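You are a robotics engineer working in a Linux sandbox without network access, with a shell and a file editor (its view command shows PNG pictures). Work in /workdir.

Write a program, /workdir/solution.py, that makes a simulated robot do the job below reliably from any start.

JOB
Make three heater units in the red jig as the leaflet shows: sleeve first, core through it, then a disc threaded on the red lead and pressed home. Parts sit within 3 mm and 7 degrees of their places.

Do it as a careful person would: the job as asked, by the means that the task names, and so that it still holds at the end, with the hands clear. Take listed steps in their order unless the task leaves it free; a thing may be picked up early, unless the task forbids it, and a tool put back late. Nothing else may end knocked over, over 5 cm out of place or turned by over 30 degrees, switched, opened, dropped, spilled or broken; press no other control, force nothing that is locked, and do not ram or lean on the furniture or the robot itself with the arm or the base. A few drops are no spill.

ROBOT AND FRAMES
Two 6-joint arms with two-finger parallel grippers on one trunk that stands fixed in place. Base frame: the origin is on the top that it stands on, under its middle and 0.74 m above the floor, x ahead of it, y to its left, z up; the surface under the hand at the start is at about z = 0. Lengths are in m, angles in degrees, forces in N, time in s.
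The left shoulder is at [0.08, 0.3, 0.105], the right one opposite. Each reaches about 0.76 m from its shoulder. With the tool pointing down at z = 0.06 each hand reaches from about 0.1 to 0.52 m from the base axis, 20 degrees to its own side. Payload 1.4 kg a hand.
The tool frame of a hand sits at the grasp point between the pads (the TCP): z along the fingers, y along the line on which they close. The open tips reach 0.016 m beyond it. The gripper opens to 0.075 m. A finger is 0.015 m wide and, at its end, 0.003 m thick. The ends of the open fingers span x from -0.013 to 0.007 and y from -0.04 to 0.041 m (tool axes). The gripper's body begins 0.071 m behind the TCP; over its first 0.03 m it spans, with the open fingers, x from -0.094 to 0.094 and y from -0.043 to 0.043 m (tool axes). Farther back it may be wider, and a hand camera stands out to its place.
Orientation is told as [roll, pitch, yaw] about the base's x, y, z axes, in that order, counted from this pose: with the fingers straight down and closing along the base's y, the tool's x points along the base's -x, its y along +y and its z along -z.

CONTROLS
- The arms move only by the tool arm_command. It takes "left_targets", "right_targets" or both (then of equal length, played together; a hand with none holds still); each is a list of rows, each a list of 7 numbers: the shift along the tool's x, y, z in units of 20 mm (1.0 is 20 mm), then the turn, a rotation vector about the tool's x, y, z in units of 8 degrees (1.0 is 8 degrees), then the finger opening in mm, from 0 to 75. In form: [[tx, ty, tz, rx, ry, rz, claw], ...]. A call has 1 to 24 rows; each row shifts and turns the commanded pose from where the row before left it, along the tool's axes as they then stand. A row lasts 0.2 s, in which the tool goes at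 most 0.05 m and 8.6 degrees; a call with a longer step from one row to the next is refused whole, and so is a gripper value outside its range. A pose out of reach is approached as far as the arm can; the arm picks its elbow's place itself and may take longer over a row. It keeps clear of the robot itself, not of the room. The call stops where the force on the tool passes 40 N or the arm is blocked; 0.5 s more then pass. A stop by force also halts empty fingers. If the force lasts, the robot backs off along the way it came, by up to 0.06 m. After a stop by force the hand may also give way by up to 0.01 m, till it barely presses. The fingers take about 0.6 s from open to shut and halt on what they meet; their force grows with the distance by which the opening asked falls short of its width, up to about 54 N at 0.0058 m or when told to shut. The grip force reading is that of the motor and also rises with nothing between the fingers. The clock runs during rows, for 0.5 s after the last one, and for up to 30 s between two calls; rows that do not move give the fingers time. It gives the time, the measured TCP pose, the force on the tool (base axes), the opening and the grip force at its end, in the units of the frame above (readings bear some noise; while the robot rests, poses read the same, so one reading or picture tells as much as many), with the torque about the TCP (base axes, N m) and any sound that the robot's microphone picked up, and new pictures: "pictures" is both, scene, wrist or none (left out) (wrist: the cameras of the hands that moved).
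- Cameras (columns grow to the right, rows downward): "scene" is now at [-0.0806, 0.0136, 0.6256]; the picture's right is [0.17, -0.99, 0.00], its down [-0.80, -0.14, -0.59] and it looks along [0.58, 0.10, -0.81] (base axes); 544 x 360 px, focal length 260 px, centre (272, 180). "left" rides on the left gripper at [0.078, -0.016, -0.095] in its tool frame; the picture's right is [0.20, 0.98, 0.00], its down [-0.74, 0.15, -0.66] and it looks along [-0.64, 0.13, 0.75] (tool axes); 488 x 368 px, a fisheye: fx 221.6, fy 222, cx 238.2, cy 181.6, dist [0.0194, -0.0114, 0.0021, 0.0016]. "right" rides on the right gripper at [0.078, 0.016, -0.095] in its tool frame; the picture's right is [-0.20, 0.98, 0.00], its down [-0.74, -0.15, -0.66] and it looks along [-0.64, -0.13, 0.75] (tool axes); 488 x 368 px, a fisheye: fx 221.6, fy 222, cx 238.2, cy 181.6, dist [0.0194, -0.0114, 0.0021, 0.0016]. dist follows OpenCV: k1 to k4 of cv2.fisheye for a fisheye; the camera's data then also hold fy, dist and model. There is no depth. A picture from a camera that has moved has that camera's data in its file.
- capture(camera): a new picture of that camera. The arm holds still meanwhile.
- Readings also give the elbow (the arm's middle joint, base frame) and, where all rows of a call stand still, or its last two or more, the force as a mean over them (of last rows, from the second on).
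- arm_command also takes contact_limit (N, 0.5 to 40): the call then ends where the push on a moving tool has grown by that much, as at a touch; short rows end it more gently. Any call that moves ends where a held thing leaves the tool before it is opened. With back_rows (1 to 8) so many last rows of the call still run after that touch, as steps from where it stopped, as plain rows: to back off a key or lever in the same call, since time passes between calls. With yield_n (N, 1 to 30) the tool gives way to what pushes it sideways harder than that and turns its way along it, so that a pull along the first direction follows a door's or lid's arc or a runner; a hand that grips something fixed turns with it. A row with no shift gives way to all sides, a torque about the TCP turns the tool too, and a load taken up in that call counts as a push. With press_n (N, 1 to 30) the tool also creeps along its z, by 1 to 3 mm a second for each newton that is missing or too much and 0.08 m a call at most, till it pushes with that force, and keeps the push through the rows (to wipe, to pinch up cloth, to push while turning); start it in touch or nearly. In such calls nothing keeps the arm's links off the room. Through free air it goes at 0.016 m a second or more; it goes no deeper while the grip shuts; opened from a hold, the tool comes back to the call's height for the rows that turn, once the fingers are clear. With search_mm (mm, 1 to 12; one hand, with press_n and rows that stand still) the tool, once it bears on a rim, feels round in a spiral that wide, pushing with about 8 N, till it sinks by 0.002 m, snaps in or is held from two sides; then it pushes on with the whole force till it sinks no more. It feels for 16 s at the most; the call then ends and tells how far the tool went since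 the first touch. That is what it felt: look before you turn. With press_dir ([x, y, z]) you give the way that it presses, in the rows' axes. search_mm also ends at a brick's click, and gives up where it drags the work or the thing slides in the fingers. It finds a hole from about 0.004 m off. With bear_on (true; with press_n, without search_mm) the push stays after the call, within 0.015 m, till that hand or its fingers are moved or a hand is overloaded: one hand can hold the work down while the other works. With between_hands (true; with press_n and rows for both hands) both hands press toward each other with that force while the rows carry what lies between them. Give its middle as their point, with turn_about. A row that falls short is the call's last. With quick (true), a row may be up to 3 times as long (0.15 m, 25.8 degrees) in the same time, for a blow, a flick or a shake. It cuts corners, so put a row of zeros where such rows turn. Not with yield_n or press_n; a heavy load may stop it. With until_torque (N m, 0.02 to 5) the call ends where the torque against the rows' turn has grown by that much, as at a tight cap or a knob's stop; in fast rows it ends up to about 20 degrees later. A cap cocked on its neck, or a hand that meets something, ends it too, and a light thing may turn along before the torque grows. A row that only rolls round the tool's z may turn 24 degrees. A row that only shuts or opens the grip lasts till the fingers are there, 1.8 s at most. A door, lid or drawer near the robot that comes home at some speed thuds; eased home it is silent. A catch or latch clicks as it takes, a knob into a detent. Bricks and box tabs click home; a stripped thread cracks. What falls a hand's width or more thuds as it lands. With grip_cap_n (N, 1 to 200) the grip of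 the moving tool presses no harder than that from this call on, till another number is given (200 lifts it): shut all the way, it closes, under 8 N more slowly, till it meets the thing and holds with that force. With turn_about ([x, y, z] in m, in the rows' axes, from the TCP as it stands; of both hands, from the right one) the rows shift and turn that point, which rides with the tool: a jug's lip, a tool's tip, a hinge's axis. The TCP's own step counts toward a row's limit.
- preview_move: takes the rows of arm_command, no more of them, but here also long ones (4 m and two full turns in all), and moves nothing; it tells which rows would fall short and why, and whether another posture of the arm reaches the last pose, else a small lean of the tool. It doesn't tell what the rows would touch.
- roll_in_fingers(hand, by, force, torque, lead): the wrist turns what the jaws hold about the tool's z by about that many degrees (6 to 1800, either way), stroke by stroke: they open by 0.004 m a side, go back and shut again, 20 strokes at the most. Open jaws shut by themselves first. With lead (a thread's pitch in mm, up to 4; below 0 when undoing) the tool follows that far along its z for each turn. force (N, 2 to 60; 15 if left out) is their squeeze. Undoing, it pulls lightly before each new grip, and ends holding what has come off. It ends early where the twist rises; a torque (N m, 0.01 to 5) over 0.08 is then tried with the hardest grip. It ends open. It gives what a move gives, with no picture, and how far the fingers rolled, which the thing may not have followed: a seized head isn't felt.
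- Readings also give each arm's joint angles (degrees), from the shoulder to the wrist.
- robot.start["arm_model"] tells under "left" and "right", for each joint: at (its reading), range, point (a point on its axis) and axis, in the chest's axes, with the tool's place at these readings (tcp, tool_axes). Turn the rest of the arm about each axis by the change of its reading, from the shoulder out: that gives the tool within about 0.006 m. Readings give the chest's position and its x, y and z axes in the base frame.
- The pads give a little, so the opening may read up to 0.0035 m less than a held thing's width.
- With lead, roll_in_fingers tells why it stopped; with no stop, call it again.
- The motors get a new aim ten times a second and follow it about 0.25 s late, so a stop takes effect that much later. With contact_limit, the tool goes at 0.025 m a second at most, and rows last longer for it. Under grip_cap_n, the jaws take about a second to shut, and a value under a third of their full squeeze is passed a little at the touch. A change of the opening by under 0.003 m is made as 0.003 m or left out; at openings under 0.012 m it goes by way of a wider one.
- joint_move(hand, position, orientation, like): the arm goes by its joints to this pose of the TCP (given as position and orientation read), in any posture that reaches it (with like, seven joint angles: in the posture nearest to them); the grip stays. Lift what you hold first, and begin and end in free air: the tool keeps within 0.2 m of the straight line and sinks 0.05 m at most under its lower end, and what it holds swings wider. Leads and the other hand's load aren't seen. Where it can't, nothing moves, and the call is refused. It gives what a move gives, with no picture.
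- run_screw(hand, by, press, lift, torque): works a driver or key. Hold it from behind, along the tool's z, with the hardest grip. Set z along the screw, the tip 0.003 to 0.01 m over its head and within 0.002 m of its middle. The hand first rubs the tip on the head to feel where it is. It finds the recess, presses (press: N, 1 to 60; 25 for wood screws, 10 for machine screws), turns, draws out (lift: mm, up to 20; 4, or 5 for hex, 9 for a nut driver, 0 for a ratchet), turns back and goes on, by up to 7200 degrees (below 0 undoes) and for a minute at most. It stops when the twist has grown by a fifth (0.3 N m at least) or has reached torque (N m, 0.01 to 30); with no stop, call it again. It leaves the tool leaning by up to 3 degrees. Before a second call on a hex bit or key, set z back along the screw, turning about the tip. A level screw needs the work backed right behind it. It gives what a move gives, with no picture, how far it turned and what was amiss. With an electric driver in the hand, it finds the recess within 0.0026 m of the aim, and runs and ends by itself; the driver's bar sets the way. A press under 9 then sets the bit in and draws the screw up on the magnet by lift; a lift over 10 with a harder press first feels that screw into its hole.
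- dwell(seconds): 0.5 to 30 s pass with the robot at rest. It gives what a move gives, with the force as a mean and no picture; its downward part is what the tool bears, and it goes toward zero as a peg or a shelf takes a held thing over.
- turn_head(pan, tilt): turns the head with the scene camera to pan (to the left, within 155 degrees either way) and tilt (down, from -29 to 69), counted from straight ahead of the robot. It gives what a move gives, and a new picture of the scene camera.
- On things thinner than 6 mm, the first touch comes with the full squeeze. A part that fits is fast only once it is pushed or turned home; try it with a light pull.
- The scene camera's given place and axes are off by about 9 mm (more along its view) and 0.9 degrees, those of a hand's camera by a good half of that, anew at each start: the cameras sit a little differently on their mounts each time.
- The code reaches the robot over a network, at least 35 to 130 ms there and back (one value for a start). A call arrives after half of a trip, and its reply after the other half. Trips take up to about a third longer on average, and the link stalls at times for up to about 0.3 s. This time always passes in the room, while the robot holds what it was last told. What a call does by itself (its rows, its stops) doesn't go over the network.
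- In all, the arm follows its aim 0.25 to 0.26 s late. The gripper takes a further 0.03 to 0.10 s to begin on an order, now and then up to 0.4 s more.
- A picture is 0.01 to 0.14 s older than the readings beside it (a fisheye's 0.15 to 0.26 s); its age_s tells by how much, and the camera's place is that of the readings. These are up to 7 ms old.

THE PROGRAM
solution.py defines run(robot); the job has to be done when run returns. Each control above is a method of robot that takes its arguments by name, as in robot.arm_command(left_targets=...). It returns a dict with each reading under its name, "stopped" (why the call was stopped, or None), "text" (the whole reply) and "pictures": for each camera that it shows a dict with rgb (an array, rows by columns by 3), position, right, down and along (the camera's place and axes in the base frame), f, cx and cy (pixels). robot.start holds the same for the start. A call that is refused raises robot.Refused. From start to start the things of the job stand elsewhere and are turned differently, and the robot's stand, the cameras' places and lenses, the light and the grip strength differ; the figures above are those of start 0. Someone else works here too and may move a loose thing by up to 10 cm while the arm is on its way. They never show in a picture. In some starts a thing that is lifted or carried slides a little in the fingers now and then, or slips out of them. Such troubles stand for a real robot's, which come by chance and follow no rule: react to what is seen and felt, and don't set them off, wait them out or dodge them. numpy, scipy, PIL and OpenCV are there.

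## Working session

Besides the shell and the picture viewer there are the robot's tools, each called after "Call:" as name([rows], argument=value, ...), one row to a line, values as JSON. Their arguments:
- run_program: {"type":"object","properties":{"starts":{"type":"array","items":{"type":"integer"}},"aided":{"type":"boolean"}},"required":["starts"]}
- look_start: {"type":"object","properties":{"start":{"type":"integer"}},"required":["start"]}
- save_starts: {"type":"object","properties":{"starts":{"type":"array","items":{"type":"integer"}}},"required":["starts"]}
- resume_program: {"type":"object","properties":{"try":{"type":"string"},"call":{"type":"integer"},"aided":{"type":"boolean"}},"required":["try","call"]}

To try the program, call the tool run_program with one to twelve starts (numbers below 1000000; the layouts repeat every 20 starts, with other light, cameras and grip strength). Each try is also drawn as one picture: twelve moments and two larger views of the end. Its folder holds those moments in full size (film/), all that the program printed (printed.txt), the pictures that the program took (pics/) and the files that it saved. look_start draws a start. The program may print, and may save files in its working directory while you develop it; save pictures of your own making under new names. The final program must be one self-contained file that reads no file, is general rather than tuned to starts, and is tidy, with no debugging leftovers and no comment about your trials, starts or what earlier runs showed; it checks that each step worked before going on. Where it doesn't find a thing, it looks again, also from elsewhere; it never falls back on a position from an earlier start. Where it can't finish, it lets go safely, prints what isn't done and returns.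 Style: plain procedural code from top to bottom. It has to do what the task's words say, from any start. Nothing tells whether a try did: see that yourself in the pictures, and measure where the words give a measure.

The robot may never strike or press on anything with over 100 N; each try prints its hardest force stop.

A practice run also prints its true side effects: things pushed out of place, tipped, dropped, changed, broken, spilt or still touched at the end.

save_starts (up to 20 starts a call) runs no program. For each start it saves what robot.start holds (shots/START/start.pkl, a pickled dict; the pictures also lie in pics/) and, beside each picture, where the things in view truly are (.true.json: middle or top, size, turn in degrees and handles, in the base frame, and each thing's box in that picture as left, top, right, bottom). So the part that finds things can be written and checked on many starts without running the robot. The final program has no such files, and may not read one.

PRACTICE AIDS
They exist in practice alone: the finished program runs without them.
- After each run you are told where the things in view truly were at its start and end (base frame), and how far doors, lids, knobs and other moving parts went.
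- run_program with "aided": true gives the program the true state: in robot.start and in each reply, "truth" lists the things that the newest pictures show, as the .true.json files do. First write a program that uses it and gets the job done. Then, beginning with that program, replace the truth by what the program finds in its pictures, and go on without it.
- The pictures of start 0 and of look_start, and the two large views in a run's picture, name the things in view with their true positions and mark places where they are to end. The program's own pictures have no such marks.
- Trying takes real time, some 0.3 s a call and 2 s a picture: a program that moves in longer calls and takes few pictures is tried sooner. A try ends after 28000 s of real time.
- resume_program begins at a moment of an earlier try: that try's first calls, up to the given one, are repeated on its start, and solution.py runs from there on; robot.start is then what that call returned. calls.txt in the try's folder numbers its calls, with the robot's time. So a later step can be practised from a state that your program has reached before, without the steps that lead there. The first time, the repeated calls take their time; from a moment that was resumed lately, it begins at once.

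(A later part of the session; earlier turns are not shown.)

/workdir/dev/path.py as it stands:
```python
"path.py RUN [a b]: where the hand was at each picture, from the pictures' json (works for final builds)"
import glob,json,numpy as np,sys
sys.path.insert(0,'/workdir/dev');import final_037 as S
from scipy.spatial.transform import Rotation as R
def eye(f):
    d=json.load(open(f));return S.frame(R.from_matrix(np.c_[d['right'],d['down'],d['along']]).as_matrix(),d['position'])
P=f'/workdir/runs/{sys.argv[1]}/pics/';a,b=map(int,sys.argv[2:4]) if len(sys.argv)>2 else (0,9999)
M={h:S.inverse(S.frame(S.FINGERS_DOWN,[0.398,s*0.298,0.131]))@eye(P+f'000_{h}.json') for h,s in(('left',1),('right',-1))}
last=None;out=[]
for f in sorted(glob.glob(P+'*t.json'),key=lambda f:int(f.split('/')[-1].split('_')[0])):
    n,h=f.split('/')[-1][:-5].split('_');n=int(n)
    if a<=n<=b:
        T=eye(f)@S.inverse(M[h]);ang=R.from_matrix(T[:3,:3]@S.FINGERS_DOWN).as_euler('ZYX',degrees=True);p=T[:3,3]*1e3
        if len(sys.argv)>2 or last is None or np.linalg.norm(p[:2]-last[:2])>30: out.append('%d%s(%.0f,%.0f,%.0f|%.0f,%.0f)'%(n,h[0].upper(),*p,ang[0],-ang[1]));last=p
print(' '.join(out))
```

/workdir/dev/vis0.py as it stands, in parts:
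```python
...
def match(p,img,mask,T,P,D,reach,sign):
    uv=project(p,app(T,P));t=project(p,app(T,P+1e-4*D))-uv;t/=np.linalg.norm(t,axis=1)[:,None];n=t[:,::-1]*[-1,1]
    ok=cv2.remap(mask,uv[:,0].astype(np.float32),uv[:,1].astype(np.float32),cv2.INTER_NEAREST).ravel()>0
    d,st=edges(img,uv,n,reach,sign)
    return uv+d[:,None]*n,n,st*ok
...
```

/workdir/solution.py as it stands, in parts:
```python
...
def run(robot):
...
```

Call:
run_program(starts=[770000,770101,770202,770303,770404,770505,770606,770707,770808,770909,771010,771111])

```text
start 770000: the program ran to its end; ended at 633 s after 642 calls; force stops 0; side effects: none; picture: runs/052_start770000/film.png
truly, at the start (base frame, m): large sleeve middle [0.334, -0.19, 0.019], turned -123.0 degrees; large core middle [0.476, -0.094, 0.047], turned -120.0 degrees; large sleeve middle [0.306, -0.234, 0.019], turned -123.0 degrees; large core middle [0.454, -0.141, 0.047], turned -111.0 degrees; large sleeve middle [0.278, -0.278, 0.019], turned -123.0 degrees; large core middle [0.435, -0.189, 0.047], turned -102.0 degrees; large disc middle [0.296, 0.24, 0.008], turned -66.0 degrees; large disc middle [0.356, 0.204, 0.008], turned -66.0 degrees; large disc middle [0.385, 0.27, 0.008], turned -66.0 degrees; shallow disc tray middle [0.348, 0.234, 0.008], turned -64.0 degrees; sleeve holder middle [0.306, -0.234, 0.008], turned -123.0 degrees; core holder middle [0.455, -0.142, 0.013], turned -113.0 degrees; small carton middle [0.697, 0.4, 0.05], turned -86.0 degrees; leaflet middle [0.64, -0.07, 0.133], turned -95.0 degrees; small carton middle [0.707, -0.42, 0.04], turned -93.0 degrees
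truly, at the end (base frame, m): large sleeve middle [0.327, 0.035, 0.031], turned -90.0 degrees; large core middle [0.327, -0.076, 0.047], turned -80.0 degrees; large sleeve middle [0.327, -0.075, 0.031], turned -101.0 degrees; large core middle [0.327, -0.019, 0.046], turned 180.0 degrees; large sleeve middle [0.327, -0.02, 0.031], turned -90.0 degrees; large core middle [0.326, 0.036, 0.046], turned -90.0 degrees; large disc middle [0.325, 0.037, 0.061], turned -65.0 degrees; large disc middle [0.327, -0.018, 0.061], turned -45.0 degrees; large disc middle [0.327, -0.077, 0.061], turned -116.0 degrees; sleeve holder middle [0.306, -0.234, 0.008], turned -123.0 degrees; shallow disc tray middle [0.349, 0.235, 0.008], turned -64.0 degrees; core holder middle [0.455, -0.142, 0.013], turned -113.0 degrees; small carton middle [0.697, 0.4, 0.05], turned -86.0 degrees; small carton middle [0.707, -0.42, 0.04], turned -93.0 degrees
Unit 1 is done.
Unit 2 is done.
Unit 3 is done.

start 770101: the program ran to its end; ended at 647 s after 677 calls; force stops 0; side effects: none; picture: runs/052_start770101/film.png
truly, at the start (base frame, m): large core middle [0.49, -0.063, 0.047], turned -87.0 degrees; large core middle [0.497, -0.114, 0.047], turned -78.0 degrees; large core middle [0.508, -0.165, 0.047], turned -69.0 degrees; large disc middle [0.28, 0.314, 0.008], turned -72.0 degrees; large disc middle [0.335, 0.271, 0.008], turned -72.0 degrees; large disc middle [0.371, 0.333, 0.008], turned -72.0 degrees; shallow disc tray middle [0.331, 0.301, 0.008], turned -70.0 degrees; core holder middle [0.498, -0.115, 0.013], turned -80.0 degrees; sleeve holder middle [0.2, -0.155, 0.008], turned -87.0 degrees; leaflet middle [0.662, 0.119, 0.133], turned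 -87.0 degrees; small carton middle [0.707, -0.32, 0.04], turned -93.0 degrees; small carton middle [0.697, 0.5, 0.05], turned -86.0 degrees
truly, at the end (base frame, m): large sleeve middle [0.327, 0.08, 0.031], turned -105.0 degrees; large core middle [0.328, 0.025, 0.047], turned -83.0 degrees; large sleeve middle [0.327, 0.135, 0.031], turned -79.0 degrees; large core middle [0.328, 0.135, 0.047], turned -79.0 degrees; large sleeve middle [0.327, 0.025, 0.031], turned -83.0 degrees; large core middle [0.328, 0.08, 0.047], turned -80.0 degrees; large disc middle [0.328, 0.025, 0.061], turned -79.0 degrees; large disc middle [0.328, 0.08, 0.061], turned -63.0 degrees; large disc middle [0.329, 0.135, 0.061], turned -93.0 degrees; shallow disc tray middle [0.331, 0.301, 0.008], turned -70.0 degrees; sleeve holder middle [0.201, -0.156, 0.008], turned -86.0 degrees; core holder middle [0.498, -0.115, 0.013], turned -80.0 degrees; small carton middle [0.697, 0.5, 0.05], turned -86.0 degrees; yellow tray middle [0.277, -0.835, 0.013], turned -90.0 degrees; small carton middle [0.707, -0.32, 0.04], turned -93.0 degrees
Unit 1 is done.
Unit 2 is done.
Unit 3 is done.

start 770202: the program ran to its end; ended at 614 s after 658 calls; force stops 0; side effects: none; picture: runs/052_start770202/film.png
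truly, at the start (base frame, m): large sleeve middle [0.368, -0.18, 0.019], turned -121.0 degrees; large core middle [0.48, -0.168, 0.047], turned -99.0 degrees; large sleeve middle [0.341, -0.225, 0.019], turned -121.0 degrees; large sleeve middle [0.315, -0.269, 0.019], turned -121.0 degrees; large core middle [0.477, -0.272, 0.047], turned -81.0 degrees; large disc middle [0.243, 0.231, 0.008], turned -86.0 degrees; large disc middle [0.287, 0.176, 0.008], turned -86.0 degrees; large disc middle [0.336, 0.228, 0.008], turned -86.0 degrees; sleeve holder middle [0.341, -0.225, 0.008], turned -121.0 degrees; core holder middle [0.478, -0.22, 0.013], turned -92.0 degrees; shallow disc tray middle [0.29, 0.207, 0.008], turned -84.0 degrees; small carton middle [0.697, 0.4, 0.05], turned -86.0 degrees; small carton middle [0.707, -0.42, 0.04], turned -93.0 degrees; leaflet middle [0.669, -0.062, 0.133], turned -87.0 degrees
truly, at the end (base frame, m): large sleeve middle [0.327, 0.035, 0.031], turned -90.0 degrees; large core middle [0.328, 0.035, 0.047], turned -90.0 degrees; large sleeve middle [0.327, -0.075, 0.031], turned -90.0 degrees; large core middle [0.328, -0.074, 0.046], turned -90.0 degrees; large sleeve middle [0.327, -0.02, 0.031], turned -89.0 degrees; large core middle [0.328, -0.019, 0.046], turned -89.0 degrees; large disc middle [0.328, -0.073, 0.061], turned -95.0 degrees; large disc middle [0.329, -0.018, 0.061], turned -57.0 degrees; large disc middle [0.329, 0.034, 0.061], turned -85.0 degrees; sleeve holder middle [0.341, -0.226, 0.008], turned -121.0 degrees; shallow disc tray middle [0.29, 0.206, 0.008], turned -84.0 degrees; core holder middle [0.478, -0.22, 0.013], turned -92.0 degrees; small carton middle [0.697, 0.4, 0.05], turned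 -86.0 degrees; small carton middle [0.707, -0.42, 0.04], turned -93.0 degrees
Unit 1 is done.
Unit 2 is done.
Unit 3 is done.

start 770303: the program ran to its end; ended at 621 s after 640 calls; force stops 0; side effects: none; picture: runs/052_start770303/film.png
truly, at the start (base frame, m): large core middle [0.375, 0.111, 0.047], turned -122.0 degrees; large core middle [0.351, 0.065, 0.047], turned -113.0 degrees; large core middle [0.331, 0.017, 0.047], turned -104.0 degrees; large disc middle [0.236, 0.41, 0.008], turned -117.0 degrees; large disc middle [0.244, 0.34, 0.008], turned -117.0 degrees; large disc middle [0.314, 0.359, 0.008], turned -117.0 degrees; shallow disc tray middle [0.263, 0.365, 0.008], turned -115.0 degrees; leaflet middle [0.531, 0.153, 0.133], turned -89.0 degrees; small carton middle [0.557, -0.22, 0.04], turned -93.0 degrees; core holder middle [0.352, 0.064, 0.013], turned -115.0 degrees; small carton middle [0.547, 0.6, 0.05], turned -86.0 degrees; sleeve holder middle [0.098, -0.108, 0.008], turned -86.0 degrees
truly, at the end (base frame, m): large sleeve middle [0.177, 0.235, 0.031], turned -1.0 degrees; large core middle [0.178, 0.124, 0.047], turned -90.0 degrees; large sleeve middle [0.177, 0.125, 0.031], turned 45.0 degrees; large core middle [0.178, 0.18, 0.047], turned -88.0 degrees; large sleeve middle [0.177, 0.18, 0.031], turned -88.0 degrees; large core middle [0.178, 0.236, 0.047], turned -90.0 degrees; large disc middle [0.178, 0.236, 0.061], turned -157.0 degrees; large disc middle [0.179, 0.18, 0.061], turned -87.0 degrees; large disc middle [0.178, 0.124, 0.061], turned -127.0 degrees; shallow disc tray middle [0.263, 0.365, 0.008], turned -115.0 degrees; small carton middle [0.557, -0.22, 0.04],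 turned -93.0 degrees; yellow tray middle [0.127, -0.735, 0.013], turned -90.0 degrees; small carton middle [0.547, 0.6, 0.05], turned -86.0 degrees; sleeve holder middle [0.099, -0.108, 0.008], turned -86.0 degrees
Unit 1 is done.
Unit 2 is done.
Unit 3 is done.

start 770404: the program ran to its end; ended at 632 s after 609 calls; force stops 0; side effects: none; picture: runs/052_start770404/film.png
truly, at the start (base frame, m): large core middle [0.494, -0.065, 0.047], turned -105.0 degrees; large core middle [0.484, -0.116, 0.047], turned -96.0 degrees; large core middle [0.478, -0.167, 0.047], turned -87.0 degrees; large disc middle [0.225, 0.36, 0.008], turned -56.0 degrees; large disc middle [0.29, 0.334, 0.008], turned -56.0 degrees; large disc middle [0.307, 0.403, 0.008], turned -56.0 degrees; shallow disc tray middle [0.278, 0.362, 0.008], turned -54.0 degrees; core holder middle [0.485, -0.117, 0.013], turned -98.0 degrees; leaflet middle [0.656, 0.143, 0.133], turned -86.0 degrees; small carton middle [0.707, -0.32, 0.04], turned -93.0 degrees; sleeve holder middle [0.179, -0.059, 0.008], turned -54.0 degrees; small carton middle [0.697, 0.5, 0.05], turned -86.0 degrees
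truly, at the end (base frame, m): large sleeve middle [0.327, 0.135, 0.031], turned -75.0 degrees; large core middle [0.325, 0.08, 0.046], turned -80.0 degrees; large sleeve middle [0.327, 0.025, 0.031], turned -79.0 degrees; large core middle [0.327, 0.133, 0.047], turned -79.0 degrees; large sleeve middle [0.327, 0.08, 0.031], turned -79.0 degrees; large core middle [0.328, 0.026, 0.047], turned -80.0 degrees; large disc middle [0.327, 0.133, 0.061], turned -116.0 degrees; large disc middle [0.325, 0.079, 0.061], turned -67.0 degrees; large disc middle [0.328, 0.026, 0.061], turned -75.0 degrees; shallow disc tray middle [0.278, 0.362, 0.008], turned -54.0 degrees; core holder middle [0.485, -0.117, 0.013], turned -98.0 degrees; sleeve holder middle [0.18, -0.06, 0.008], turned -54.0 degrees; small carton middle [0.697, 0.5, 0.05], turned -86.0 degrees; yellow tray middle [0.277, -0.835, 0.013], turned -90.0 degrees; small carton middle [0.707, -0.32, 0.04], turned -93.0 degrees
Unit 1 is done.
Unit 2 is done.
Unit 3 is done.

start 770505: the program ran to its end; ended at 614 s after 646 calls; force stops 0; side effects: none; picture: runs/052_start770505/film.png
truly, at the start (base frame, m): large core middle [0.365, 0.132, 0.047], turned -107.0 degrees; large core middle [0.354, 0.081, 0.047], turned -98.0 degrees; large core middle [0.347, 0.029, 0.047], turned -89.0 degrees; leaflet middle [0.52, 0.219, 0.133], turned -89.0 degrees; small carton middle [0.557, -0.17, 0.04], turned -93.0 degrees; core holder middle [0.355, 0.08, 0.013], turned -100.0 degrees; shallow disc tray middle [0.102, 0.504, 0.008], turned -91.0 degrees; small carton middle [0.547, 0.65, 0.05], turned -86.0 degrees; sleeve holder middle [0.103, 0.012, 0.008], turned -102.0 degrees
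truly, at the end (base frame, m): large sleeve middle [0.177, 0.175, 0.031], turned -90.0 degrees; large core middle [0.177, 0.286, 0.047], turned -61.0 degrees; large sleeve middle [0.177, 0.23, 0.031], turned -60.0 degrees; large core middle [0.176, 0.176, 0.046], turned -91.0 degrees; large sleeve middle [0.177, 0.285, 0.031], turned -102.0 degrees; large core middle [0.178, 0.23, 0.047], turned -80.0 degrees; large disc middle [0.178, 0.23, 0.061], turned 167.0 degrees; large disc middle [0.178, 0.287, 0.061], turned -93.0 degrees; large disc middle [0.175, 0.177, 0.061], turned -163.0 degrees; shallow disc tray middle [0.102, 0.504, 0.008], turned -91.0 degrees; yellow tray middle [0.127, -0.685, 0.013], turned -90.0 degrees; small carton middle [0.557, -0.17, 0.04], turned -93.0 degrees; small carton middle [0.547, 0.65, 0.05], turned -86.0 degrees; packet middle [0.177, -0.835, 0.015], turned -76.0 degrees
Unit 1 is done.
Unit 2 is done.
Unit 3 is done.

start 770606: the program ran to its end; ended at 640 s after 651 calls; force stops 0; side effects: none; picture: runs/052_start770606/film.png
truly, at the start (base frame, m): large core middle [0.521, -0.154, 0.047], turned -117.0 degrees; large sleeve middle [0.254, -0.212, 0.019], turned -86.0 degrees; large sleeve middle [0.257, -0.264, 0.019], turned -86.0 degrees; large core middle [0.486, -0.251, 0.047], turned -99.0 degrees; large disc middle [0.288, 0.208, 0.008], turned -66.0 degrees; large disc middle [0.348, 0.172, 0.008], turned -66.0 degrees; large disc middle [0.377, 0.237, 0.008], turned -66.0 degrees; shallow disc tray middle [0.341, 0.201, 0.008], turned -64.0 degrees; core holder middle [0.502, -0.203, 0.013], turned -110.0 degrees; sleeve holder middle [0.254, -0.212, 0.008], turned -86.0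 degrees; small carton middle [0.697, 0.4, 0.05], turned -86.0 degrees; small carton middle [0.707, -0.42, 0.04], turned -93.0 degrees; leaflet middle [0.673, -0.035, 0.133], turned -92.0 degrees
truly, at the end (base frame, m): large sleeve middle [0.327, -0.02, 0.031], turned -90.0 degrees; large core middle [0.327, -0.019, 0.046], turned -90.0 degrees; large sleeve middle [0.327, 0.035, 0.031], turned -89.0 degrees; large core middle [0.326, -0.074, 0.046], turned -91.0 degrees; large sleeve middle [0.327, -0.075, 0.031], turned -90.0 degrees; large core middle [0.328, 0.034, 0.047], turned -90.0 degrees; large disc middle [0.328, 0.034, 0.061], turned -63.0 degrees; large disc middle [0.327, -0.018, 0.061], turned -52.0 degrees; large disc middle [0.325, -0.074, 0.061], turned -56.0 degrees; sleeve holder middle [0.254, -0.212, 0.008], turned -86.0 degrees; shallow disc tray middle [0.34, 0.201, 0.008], turned -64.0 degrees; core holder middle [0.502, -0.204, 0.013], turned -109.0 degrees; small carton middle [0.697, 0.4, 0.05], turned -86.0 degrees; small carton middle [0.707, -0.42, 0.04], turned -93.0 degrees
Unit 1 is done.
Unit 2 is done.
Unit 3 is done.

start 770707: the program ran to its end; ended at 654 s after 658 calls; force stops 0; side effects: none; picture: runs/052_start770707/film.png
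truly, at the start (base frame, m): large core middle [0.434, -0.112, 0.047], turned -109.0 degrees; large core middle [0.422, -0.162, 0.047], turned -100.0 degrees; large core middle [0.413, -0.213, 0.047], turned -91.0 degrees; large disc middle [0.277, 0.333, 0.008], turned -110.0 degrees; large disc middle [0.295, 0.265, 0.008], turned -110.0 degrees; large disc middle [0.361, 0.293, 0.008], turned -110.0 degrees; shallow disc tray middle [0.309, 0.292, 0.008], turned -108.0 degrees; core holder middle [0.423, -0.163, 0.013], turned -102.0 degrees; sleeve holder middle [0.238, -0.17, 0.008], turned -108.0 degrees; leaflet middle [0.616, 0.148, 0.133], turned -91.0 degrees; small carton middle [0.707, -0.32, 0.04], turned -93.0 degrees; small carton middle [0.697, 0.5, 0.05], turned -86.0 degrees
truly, at the end (base frame, m): large sleeve middle [0.327, 0.135, 0.031], turned -90.0 degrees; large core middle [0.326, 0.026, 0.046], turned -80.0 degrees; large sleeve middle [0.327, 0.08, 0.031], turned -81.0 degrees; large core middle [0.326, 0.136, 0.046], turned 0.0 degrees; large sleeve middle [0.327, 0.025, 0.031], turned -80.0 degrees; large core middle [0.325, 0.08, 0.046], turned -80.0 degrees; large disc middle [0.325, 0.137, 0.061], turned -129.0 degrees; large disc middle [0.325, 0.08, 0.061], turned -100.0 degrees; large disc middle [0.326, 0.027, 0.061], turned -109.0 degrees; shallow disc tray middle [0.31, 0.292, 0.008], turned -108.0 degrees; sleeve holder middle [0.238, -0.17, 0.008], turned -108.0 degrees; core holder middle [0.422, -0.163, 0.013], turned -102.0 degrees; yellow tray middle [0.277, -0.835, 0.013], turned -90.0 degrees; small carton middle [0.697, 0.5, 0.05], turned -86.0 degrees; leaflet middle [0.616, 0.148, 0.133], turned -91.0 degrees
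Unit 1 is done.
Unit 2 is done.
Unit 3 is done.

start 770808: the program ran to its end; ended at 796 s after 756 calls; force stops 0; side effects: none; picture: runs/052_start770808/film.png
truly, at the start (base frame, m): large core middle [0.369, 0.117, 0.047], turned -98.0 degrees; large core middle [0.366, 0.066, 0.047], turned -89.0 degrees; large core middle [0.367, 0.014, 0.047], turned -80.0 degrees; large disc middle [0.237, 0.537, 0.008], turned -120.0 degrees; large disc middle [0.242, 0.467, 0.008], turned -120.0 degrees; large disc middle [0.312, 0.482, 0.008], turned -120.0 degrees; leaflet middle [0.526, 0.214, 0.133], turned -85.0 degrees; core holder middle [0.367, 0.065, 0.013], turned -91.0 degrees; small carton middle [0.607, -0.17, 0.04], turned -93.0 degrees; shallow disc tray middle [0.262, 0.49, 0.008], turned -118.0 degrees; sleeve holder middle [0.16, 0.015, 0.008], turned -74.0 degrees; small carton middle [0.597, 0.65, 0.05], turned -86.0 degrees
truly, at the end (base frame, m): large sleeve middle [0.227, 0.285, 0.031], turned -36.0 degrees; large core middle [0.228, 0.23, 0.047], turned -90.0 degrees; large sleeve middle [0.227, 0.23, 0.031], turned 53.0 degrees; large core middle [0.226, 0.176, 0.046], turned 88.0 degrees; large sleeve middle [0.227, 0.175, 0.031], turned 45.0 degrees; large core middle [0.226, 0.284, 0.046], turned -80.0 degrees; large disc middle [0.228, 0.23, 0.061], turned -171.0 degrees; large disc middle [0.225, 0.284, 0.061], turned -162.0 degrees; large disc middle [0.225, 0.177, 0.061], turned -162.0 degrees; shallow disc tray middle [0.262, 0.49, 0.008], turned -118.0 degrees; yellow tray middle [0.177, -0.685, 0.013], turned -90.0 degrees; small carton middle [0.607, -0.17, 0.04], turned -93.0 degrees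; packet middle [0.227, -0.835, 0.015], turned -76.0 degrees; small carton middle [0.597, 0.65, 0.05], turned -86.0 degrees
Unit 1 is done.
Unit 2 is done.
Unit 3 is done.

start 770909: the program ran to its end; ended at 658 s after 665 calls; force stops 0; side effects: none; picture: runs/052_start770909/film.png
truly, at the start (base frame, m): large core middle [0.419, 0.019, 0.047], turned -101.0 degrees; large core middle [0.413, -0.032, 0.047], turned -92.0 degrees; large core middle [0.411, -0.084, 0.047], turned -83.0 degrees; large disc middle [0.2, 0.373, 0.008], turned -73.0 degrees; large disc middle [0.255, 0.329, 0.008], turned -73.0 degrees; large disc middle [0.292, 0.39, 0.008], turned -73.0 degrees; shallow disc tray middle [0.252, 0.359, 0.008], turned -71.0 degrees; leaflet middle [0.651, 0.209, 0.133], turned -89.0 degrees; core holder middle [0.414, -0.033, 0.013], turned -94.0 degrees; small carton middle [0.707, -0.22, 0.04], turned -93.0 degrees; sleeve holder middle [0.21, -0.051, 0.008], turned -120.0 degrees; small carton middle [0.697, 0.6, 0.05], turned -86.0 degrees
truly, at the end (base frame, m): large sleeve middle [0.327, 0.235, 0.031], turned -88.0 degrees; large core middle [0.328, 0.234, 0.046], turned -100.0 degrees; large sleeve middle [0.327, 0.18, 0.031], turned -87.0 degrees; large core middle [0.328, 0.179, 0.047], turned 0.0 degrees; large sleeve middle [0.327, 0.125, 0.031], turned -90.0 degrees; large core middle [0.328, 0.125, 0.047], turned -90.0 degrees; large disc middle [0.329, 0.233, 0.061], turned -121.0 degrees; large disc middle [0.328, 0.125, 0.061], turned -103.0 degrees; large disc middle [0.329, 0.179, 0.061], turned -92.0 degrees; shallow disc tray middle [0.252, 0.359, 0.008], turned -71.0 degrees;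 yellow tray middle [0.277, -0.735, 0.013], turned -90.0 degrees; sleeve holder middle [0.21, -0.051, 0.008], turned -120.0 degrees; core holder middle [0.414, -0.033, 0.013], turned -94.0 degrees
Unit 1 is done.
Unit 2 is done.
Unit 3 is done.

start 771010: the program ran to its end; ended at 696 s after 671 calls; force stops 0; side effects: none; picture: runs/052_start771010/film.png
truly, at the start (base frame, m): large sleeve middle [0.303, -0.124, 0.019], turned -91.0 degrees; large core middle [0.472, -0.051, 0.047], turned -106.0 degrees; large sleeve middle [0.301, -0.176, 0.019], turned -91.0 degrees; large core middle [0.463, -0.102, 0.047], turned -97.0 degrees; large sleeve middle [0.3, -0.228, 0.019], turned -91.0 degrees; large core middle [0.456, -0.154, 0.047], turned -88.0 degrees; large disc middle [0.215, 0.378, 0.008], turned -80.0 degrees; large disc middle [0.264, 0.327, 0.008], turned -80.0 degrees; large disc middle [0.309, 0.383, 0.008], turned -80.0 degrees; shallow disc tray middle [0.264, 0.357, 0.008], turned -78.0 degrees; sleeve holder middle [0.301, -0.176, 0.008], turned -91.0 degrees; core holder middle [0.463, -0.103, 0.013], turned -99.0 degrees; small carton middle [0.707, -0.32, 0.04], turned -93.0 degrees; leaflet middle [0.641, 0.026, 0.133], turned -88.0 degrees; small carton middle [0.697, 0.5, 0.05], turned -86.0 degrees
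truly, at the end (base frame, m): large sleeve middle [0.327, 0.08, 0.031], turned -90.0 degrees; large core middle [0.326, 0.081, 0.046], turned -95.0 degrees; large sleeve middle [0.327, 0.025, 0.031], turned -76.0 degrees; large core middle [0.328, 0.135, 0.047], turned -80.0 degrees; large sleeve middle [0.327, 0.135, 0.031], turned -80.0 degrees; large core middle [0.326, 0.026, 0.046], turned -76.0 degrees; large disc middle [0.326, 0.027, 0.061], turned -129.0 degrees; large disc middle [0.325, 0.081, 0.061], turned -105.0 degrees; large disc middle [0.329, 0.135, 0.061], turned -109.0 degrees; shallow disc tray middle [0.264, 0.357, 0.008], turned -79.0 degrees; sleeve holder middle [0.302, -0.178, 0.008], turned -92.0 degrees; core holder middle [0.463, -0.103, 0.013], turned -99.0 degrees; small carton middle [0.697, 0.5, 0.05], turned -86.0 degrees; yellow tray middle [0.277, -0.835, 0.013], turned -90.0 degrees; small carton middle [0.707, -0.32, 0.04], turned -93.0 degrees
Unit 1 is done.
Unit 2 is done.
Unit 3 is done.

start 771111: the program ran to its end; ended at 643 s after 656 calls; force stops 0; side effects: none; picture: runs/052_start771111/film.png
truly, at the start (base frame, m): large core middle [0.425, 0.028, 0.047], turned -97.0 degrees; large core middle [0.423, -0.024, 0.047], turned -88.0 degrees; large core middle [0.425, -0.076, 0.047], turned -79.0 degrees; large disc middle [0.263, 0.427, 0.008], turned -118.0 degrees; large disc middle [0.272, 0.357, 0.008], turned -118.0 degrees; large disc middle [0.341, 0.375, 0.008], turned -118.0 degrees; shallow disc tray middle [0.29, 0.381, 0.008], turned -116.0 degrees; leaflet middle [0.578, 0.212, 0.133], turned -90.0 degrees; small carton middle [0.607, -0.22, 0.04], turned -93.0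 degrees; core holder middle [0.424, -0.025, 0.013], turned -90.0 degrees; small carton middle [0.597, 0.6, 0.05], turned -86.0 degrees; sleeve holder middle [0.152, 0.041, 0.008], turned -57.0 degrees
truly, at the end (base frame, m): large sleeve middle [0.227, 0.235, 0.031], turned 84.0 degrees; large core middle [0.228, 0.235, 0.047], turned -95.0 degrees; large sleeve middle [0.227, 0.18, 0.031], turned 45.0 degrees; large core middle [0.226, 0.181, 0.046], turned -1.0 degrees; large sleeve middle [0.227, 0.125, 0.031], turned 60.0 degrees; large core middle [0.226, 0.126, 0.046], turned -76.0 degrees; large disc middle [0.229, 0.235, 0.061], turned -96.0 degrees; large disc middle [0.225, 0.182, 0.061], turned -146.0 degrees; large disc middle [0.226, 0.127, 0.061], turned -136.0 degrees; shallow disc tray middle [0.292, 0.378, 0.008], turned -116.0 degrees; yellow tray middle [0.177, -0.735, 0.013], turned -90.0 degrees; small carton middle [0.607, -0.22, 0.04], turned -93.0 degrees; small carton middle [0.597, 0.6, 0.05], turned -86.0 degrees
Unit 1 is done.
Unit 2 is done.
Unit 3 is done.
```

```bash
cd /workdir/dev; md5sum ../solution.py final_051.py ../runs/052_start771111/solution.py; grep -n -i "open(\|pickle\|truth\|debug\|imwrite\|savez\|^import\|^from" ../solution.py; python - <<'E'
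import subprocess,glob,re
for d in sorted(glob.glob('/workdir/runs/05[12]_*')):
    r=d.split('/')[-1]
    o=subprocess.run(['python','path.py',r],capture_output=True,text=True).stdout.split()
    st=[(int(re.match(r'\d+',s).group()),s) for s in o]
    gaps=[(b[0]-a[0],a[1]) for a,b in zip(st,st[1:])]
    print(r,'stations',len(st),'long:',[g for g in gaps if g[0]>90])
E
python path.py 052_start770808
```

```text
12096b3fe960c6f798a580bf43e0e019  ../solution.py
12096b3fe960c6f798a580bf43e0e019  final_051.py
12096b3fe960c6f798a580bf43e0e019  ../runs/052_start771111/solution.py
7:import itertools
9:import cv2
10:import numpy as np
11:from scipy import ndimage
12:from scipy.optimize import linear_sum_assignment
13:from scipy.spatial.transform import Rotation
1204:def lies_in_the_open(view, foot):
1225:    return [(pose, score) for pose, score in found if lies_in_the_open(view, foot_of(kind, pose))]
051_start751009 stations 28 long: [(141, '274L(312,178,146|2,34)')]
051_start760012 stations 28 long: []
051_start760113 stations 28 long: [(109, '376R(320,-16,140|-1,27)')]
051_start760214 stations 28 long: []
051_start760315 stations 28 long: [(131, '345L(174,230,133|13,21)')]
051_start760416 stations 29 long: []
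051_start760517 stations 28 long: []
051_start760618 stations 28 long: []
051_start760719 stations 31 long: []
052_start770000 stations 28 long: []
052_start770101 stations 27 long: []
052_start770202 stations 29 long: []
052_start770303 stations 27 long: []
052_start770404 stations 28 long: []
052_start770505 stations 29 long: []
052_start770606 stations 28 long: []
052_start770707 stations 28 long: []
052_start770808 stations 38 long: []
052_start770909 stations 28 long: []
052_start771010 stations 29 long: []
052_start771111 stations 28 long: []
0L(398,298,131|0,-0) 0R(398,-298,131|0,-0) 1L(398,298,131|-0,0) 2R(398,-298,131|0,0) 7L(281,449,195|10,57) 14R(289,-451,187|-10,58) 24L(248,242,151|-17,10) 33R(156,-9,140|72,18) 42L(343,96,149|-36,20) 48L(132,88,99|-13,16) 52L(132,56,65|-13,15) 64L(218,280,112|20,17) 112L(171,-44,100|-136,21) 127L(218,177,113|-10,22) 184L(161,8,100|-136,21) 201L(216,226,115|-0,21) 251L(358,10,131|13,10) 270L(223,283,150|9,13) 332L(355,55,133|2,27) 352L(251,179,240|4,27) 355L(220,220,138|34,15) 370L(337,79,150|-39,21) 374L(230,199,151|0,20) 382L(298,194,89|-85,2) 414L(158,-22,98|-160,0) 429L(337,81,150|-38,21) 437R(146,-53,139|101,18) 451L(183,5,101|16,-43) 483L(206,171,140|2,49) 531L(358,114,131|-7,25) 543L(208,222,147|-0,29) 601L(275,475,148|39,20) 606L(239,477,78|40,12) 634L(223,280,150|-1,13) 675L(309,485,76|40,24) 705L(216,172,147|-0,22) 745L(233,544,77|50,22) 773L(215,220,150|-0,21)
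```

View /workdir/runs/052_start770808/film.png

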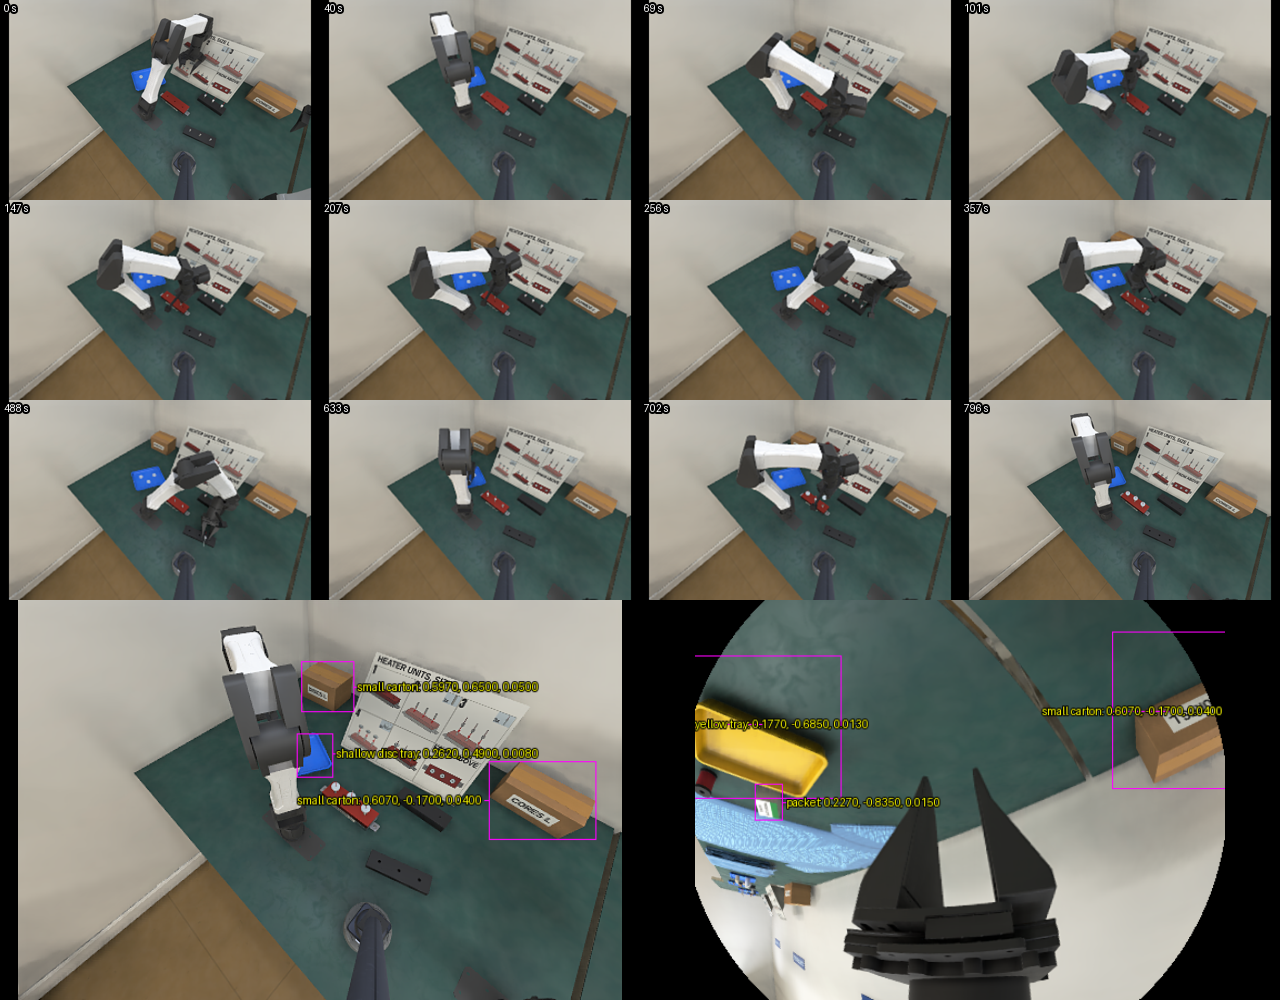

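```bash
cd /workdir/dev; python - <<'E'
import cv2,numpy as np
P='/workdir/runs/052_start770808/pics/'
ims=[]
for n in (332,352,382,414,451,483):
    im=cv2.imread(P+f'{n:03d}_left.png')[20:320,40:440].copy()
    cv2.putText(im,str(n),(4,18),0,0.6,(0,255,255),2);ims.append(im)
cv2.imwrite('/workdir/v/d770808.png',np.vstack([np.hstack(ims[:3]),np.hstack(ims[3:])]))
E
python path.py 051_start760719; for r in 051_start760416 052_start770202 052_start770505 052_start771010; do python path.py $r | cut -d' ' -f7- | sed 's/|[^)]*//g'; done
```

```text
0L(398,298,131|0,-0) 0R(398,-298,131|0,-0) 1L(398,298,131|-0,0) 2R(398,-298,131|0,0) 7L(270,446,199|10,57) 14R(287,-449,189|-10,57) 25L(299,102,159|-40,17) 34R(220,-182,139|36,16) 38R(373,-69,142|36,20) 44R(233,-120,89|9,20) 59R(318,11,105|18,19) 78R(316,46,72|19,19) 127L(218,-156,105|-29,22) 131L(206,-185,82|-28,22) 143L(313,148,125|-9,24) 156L(308,113,93|-10,23) 196R(205,-242,99|-11,21) 209R(319,67,107|18,20) 268R(395,-54,123|81,23) 283R(318,88,141|8,20) 345R(382,-99,126|-1,22) 355R(317,32,142|7,21) 420L(396,8,140|-22,18) 435L(312,147,160|-10,21) 445L(307,114,113|-10,21) 489L(273,288,160|-2,23) 518L(308,14,164|1,18) 565L(337,320,87|0,25) 591L(304,68,165|1,23) 629L(303,258,86|-9,25) 655L(306,124,165|-10,24)
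25L(312,89,136) 34R(197,-150,140) 39R(480,-179,139) 50L(209,-55,81) 71L(324,141,95) 123L(209,-111,81) 141L(329,28,94) 189L(202,-162,83) 207L(323,84,96) 258R(499,-158,122) 271R(321,134,133) 342R(520,-203,125) 357R(315,87,143) 424R(485,-108,121) 439R(316,30,138) 496L(402,283,134) 502L(437,312,60) 527L(320,87,142) 569L(384,296,137) 574L(390,254,62) 604L(322,24,134) 649L(342,304,63) 675L(319,136,136)
25L(306,9,138) 32R(304,-220,140) 36R(430,-213,140) 42R(366,-179,88) 54R(325,36,104) 110R(339,-220,89) 131R(315,-69,104) 188R(312,-266,89) 201R(321,-13,107) 249R(468,-219,119) 263R(315,-66,138) 325R(468,-270,123) 339R(317,-9,139) 400R(478,-167,121) 420R(318,45,137) 478L(292,223,139) 484L(286,182,65) 507L(321,-12,141) 551L(283,227,139) 556L(236,233,67) 582L(325,-73,141) 625L(332,234,64) 656L(324,37,143)
25L(220,180,139) 34R(98,-25,139) 43L(319,89,140) 50L(89,-26,86) 54L(118,-16,47) 66L(185,304,100) 117L(120,32,84) 134L(174,234,102) 190L(132,85,85) 206L(177,191,98) 251L(369,151,115) 266L(185,302,132) 329L(350,41,114) 345L(174,242,131) 400L(364,97,115) 412L(183,194,134) 475L(104,501,140) 480L(119,457,69) 506L(192,309,136) 554L(81,514,67) 579L(175,240,137) 625L(171,500,66) 648L(182,196,135)
25L(314,117,145) 34R(278,-181,141) 38R(438,-109,140) 44R(297,-124,86) 60R(322,75,101) 115R(291,-227,85) 130R(321,138,103) 191R(303,-178,86) 204R(314,28,107) 251R(454,-106,120) 269R(322,137,137) 343L(467,-45,126) 357L(311,86,144) 419R(452,-161,121) 436R(322,17,137) 498L(279,379,145) 503L(260,328,73) 532L(320,84,146) 578L(252,355,145) 585L(210,373,74) 614L(318,23,142) 651L(298,383,71) 677L(311,132,144)
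```

View /workdir/v/d770808.png

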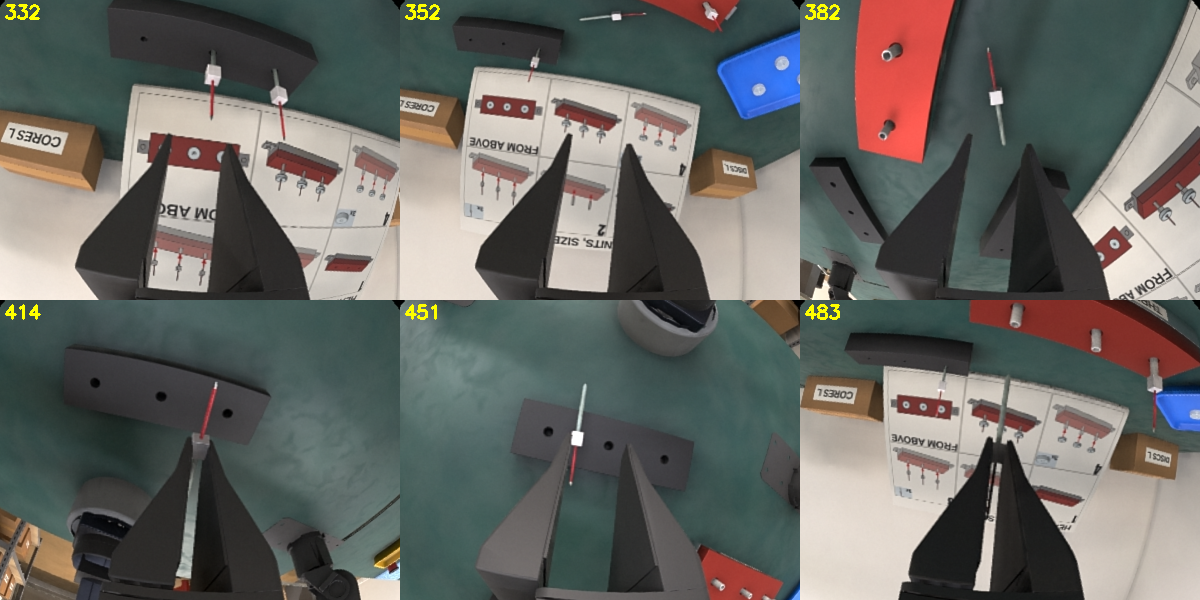

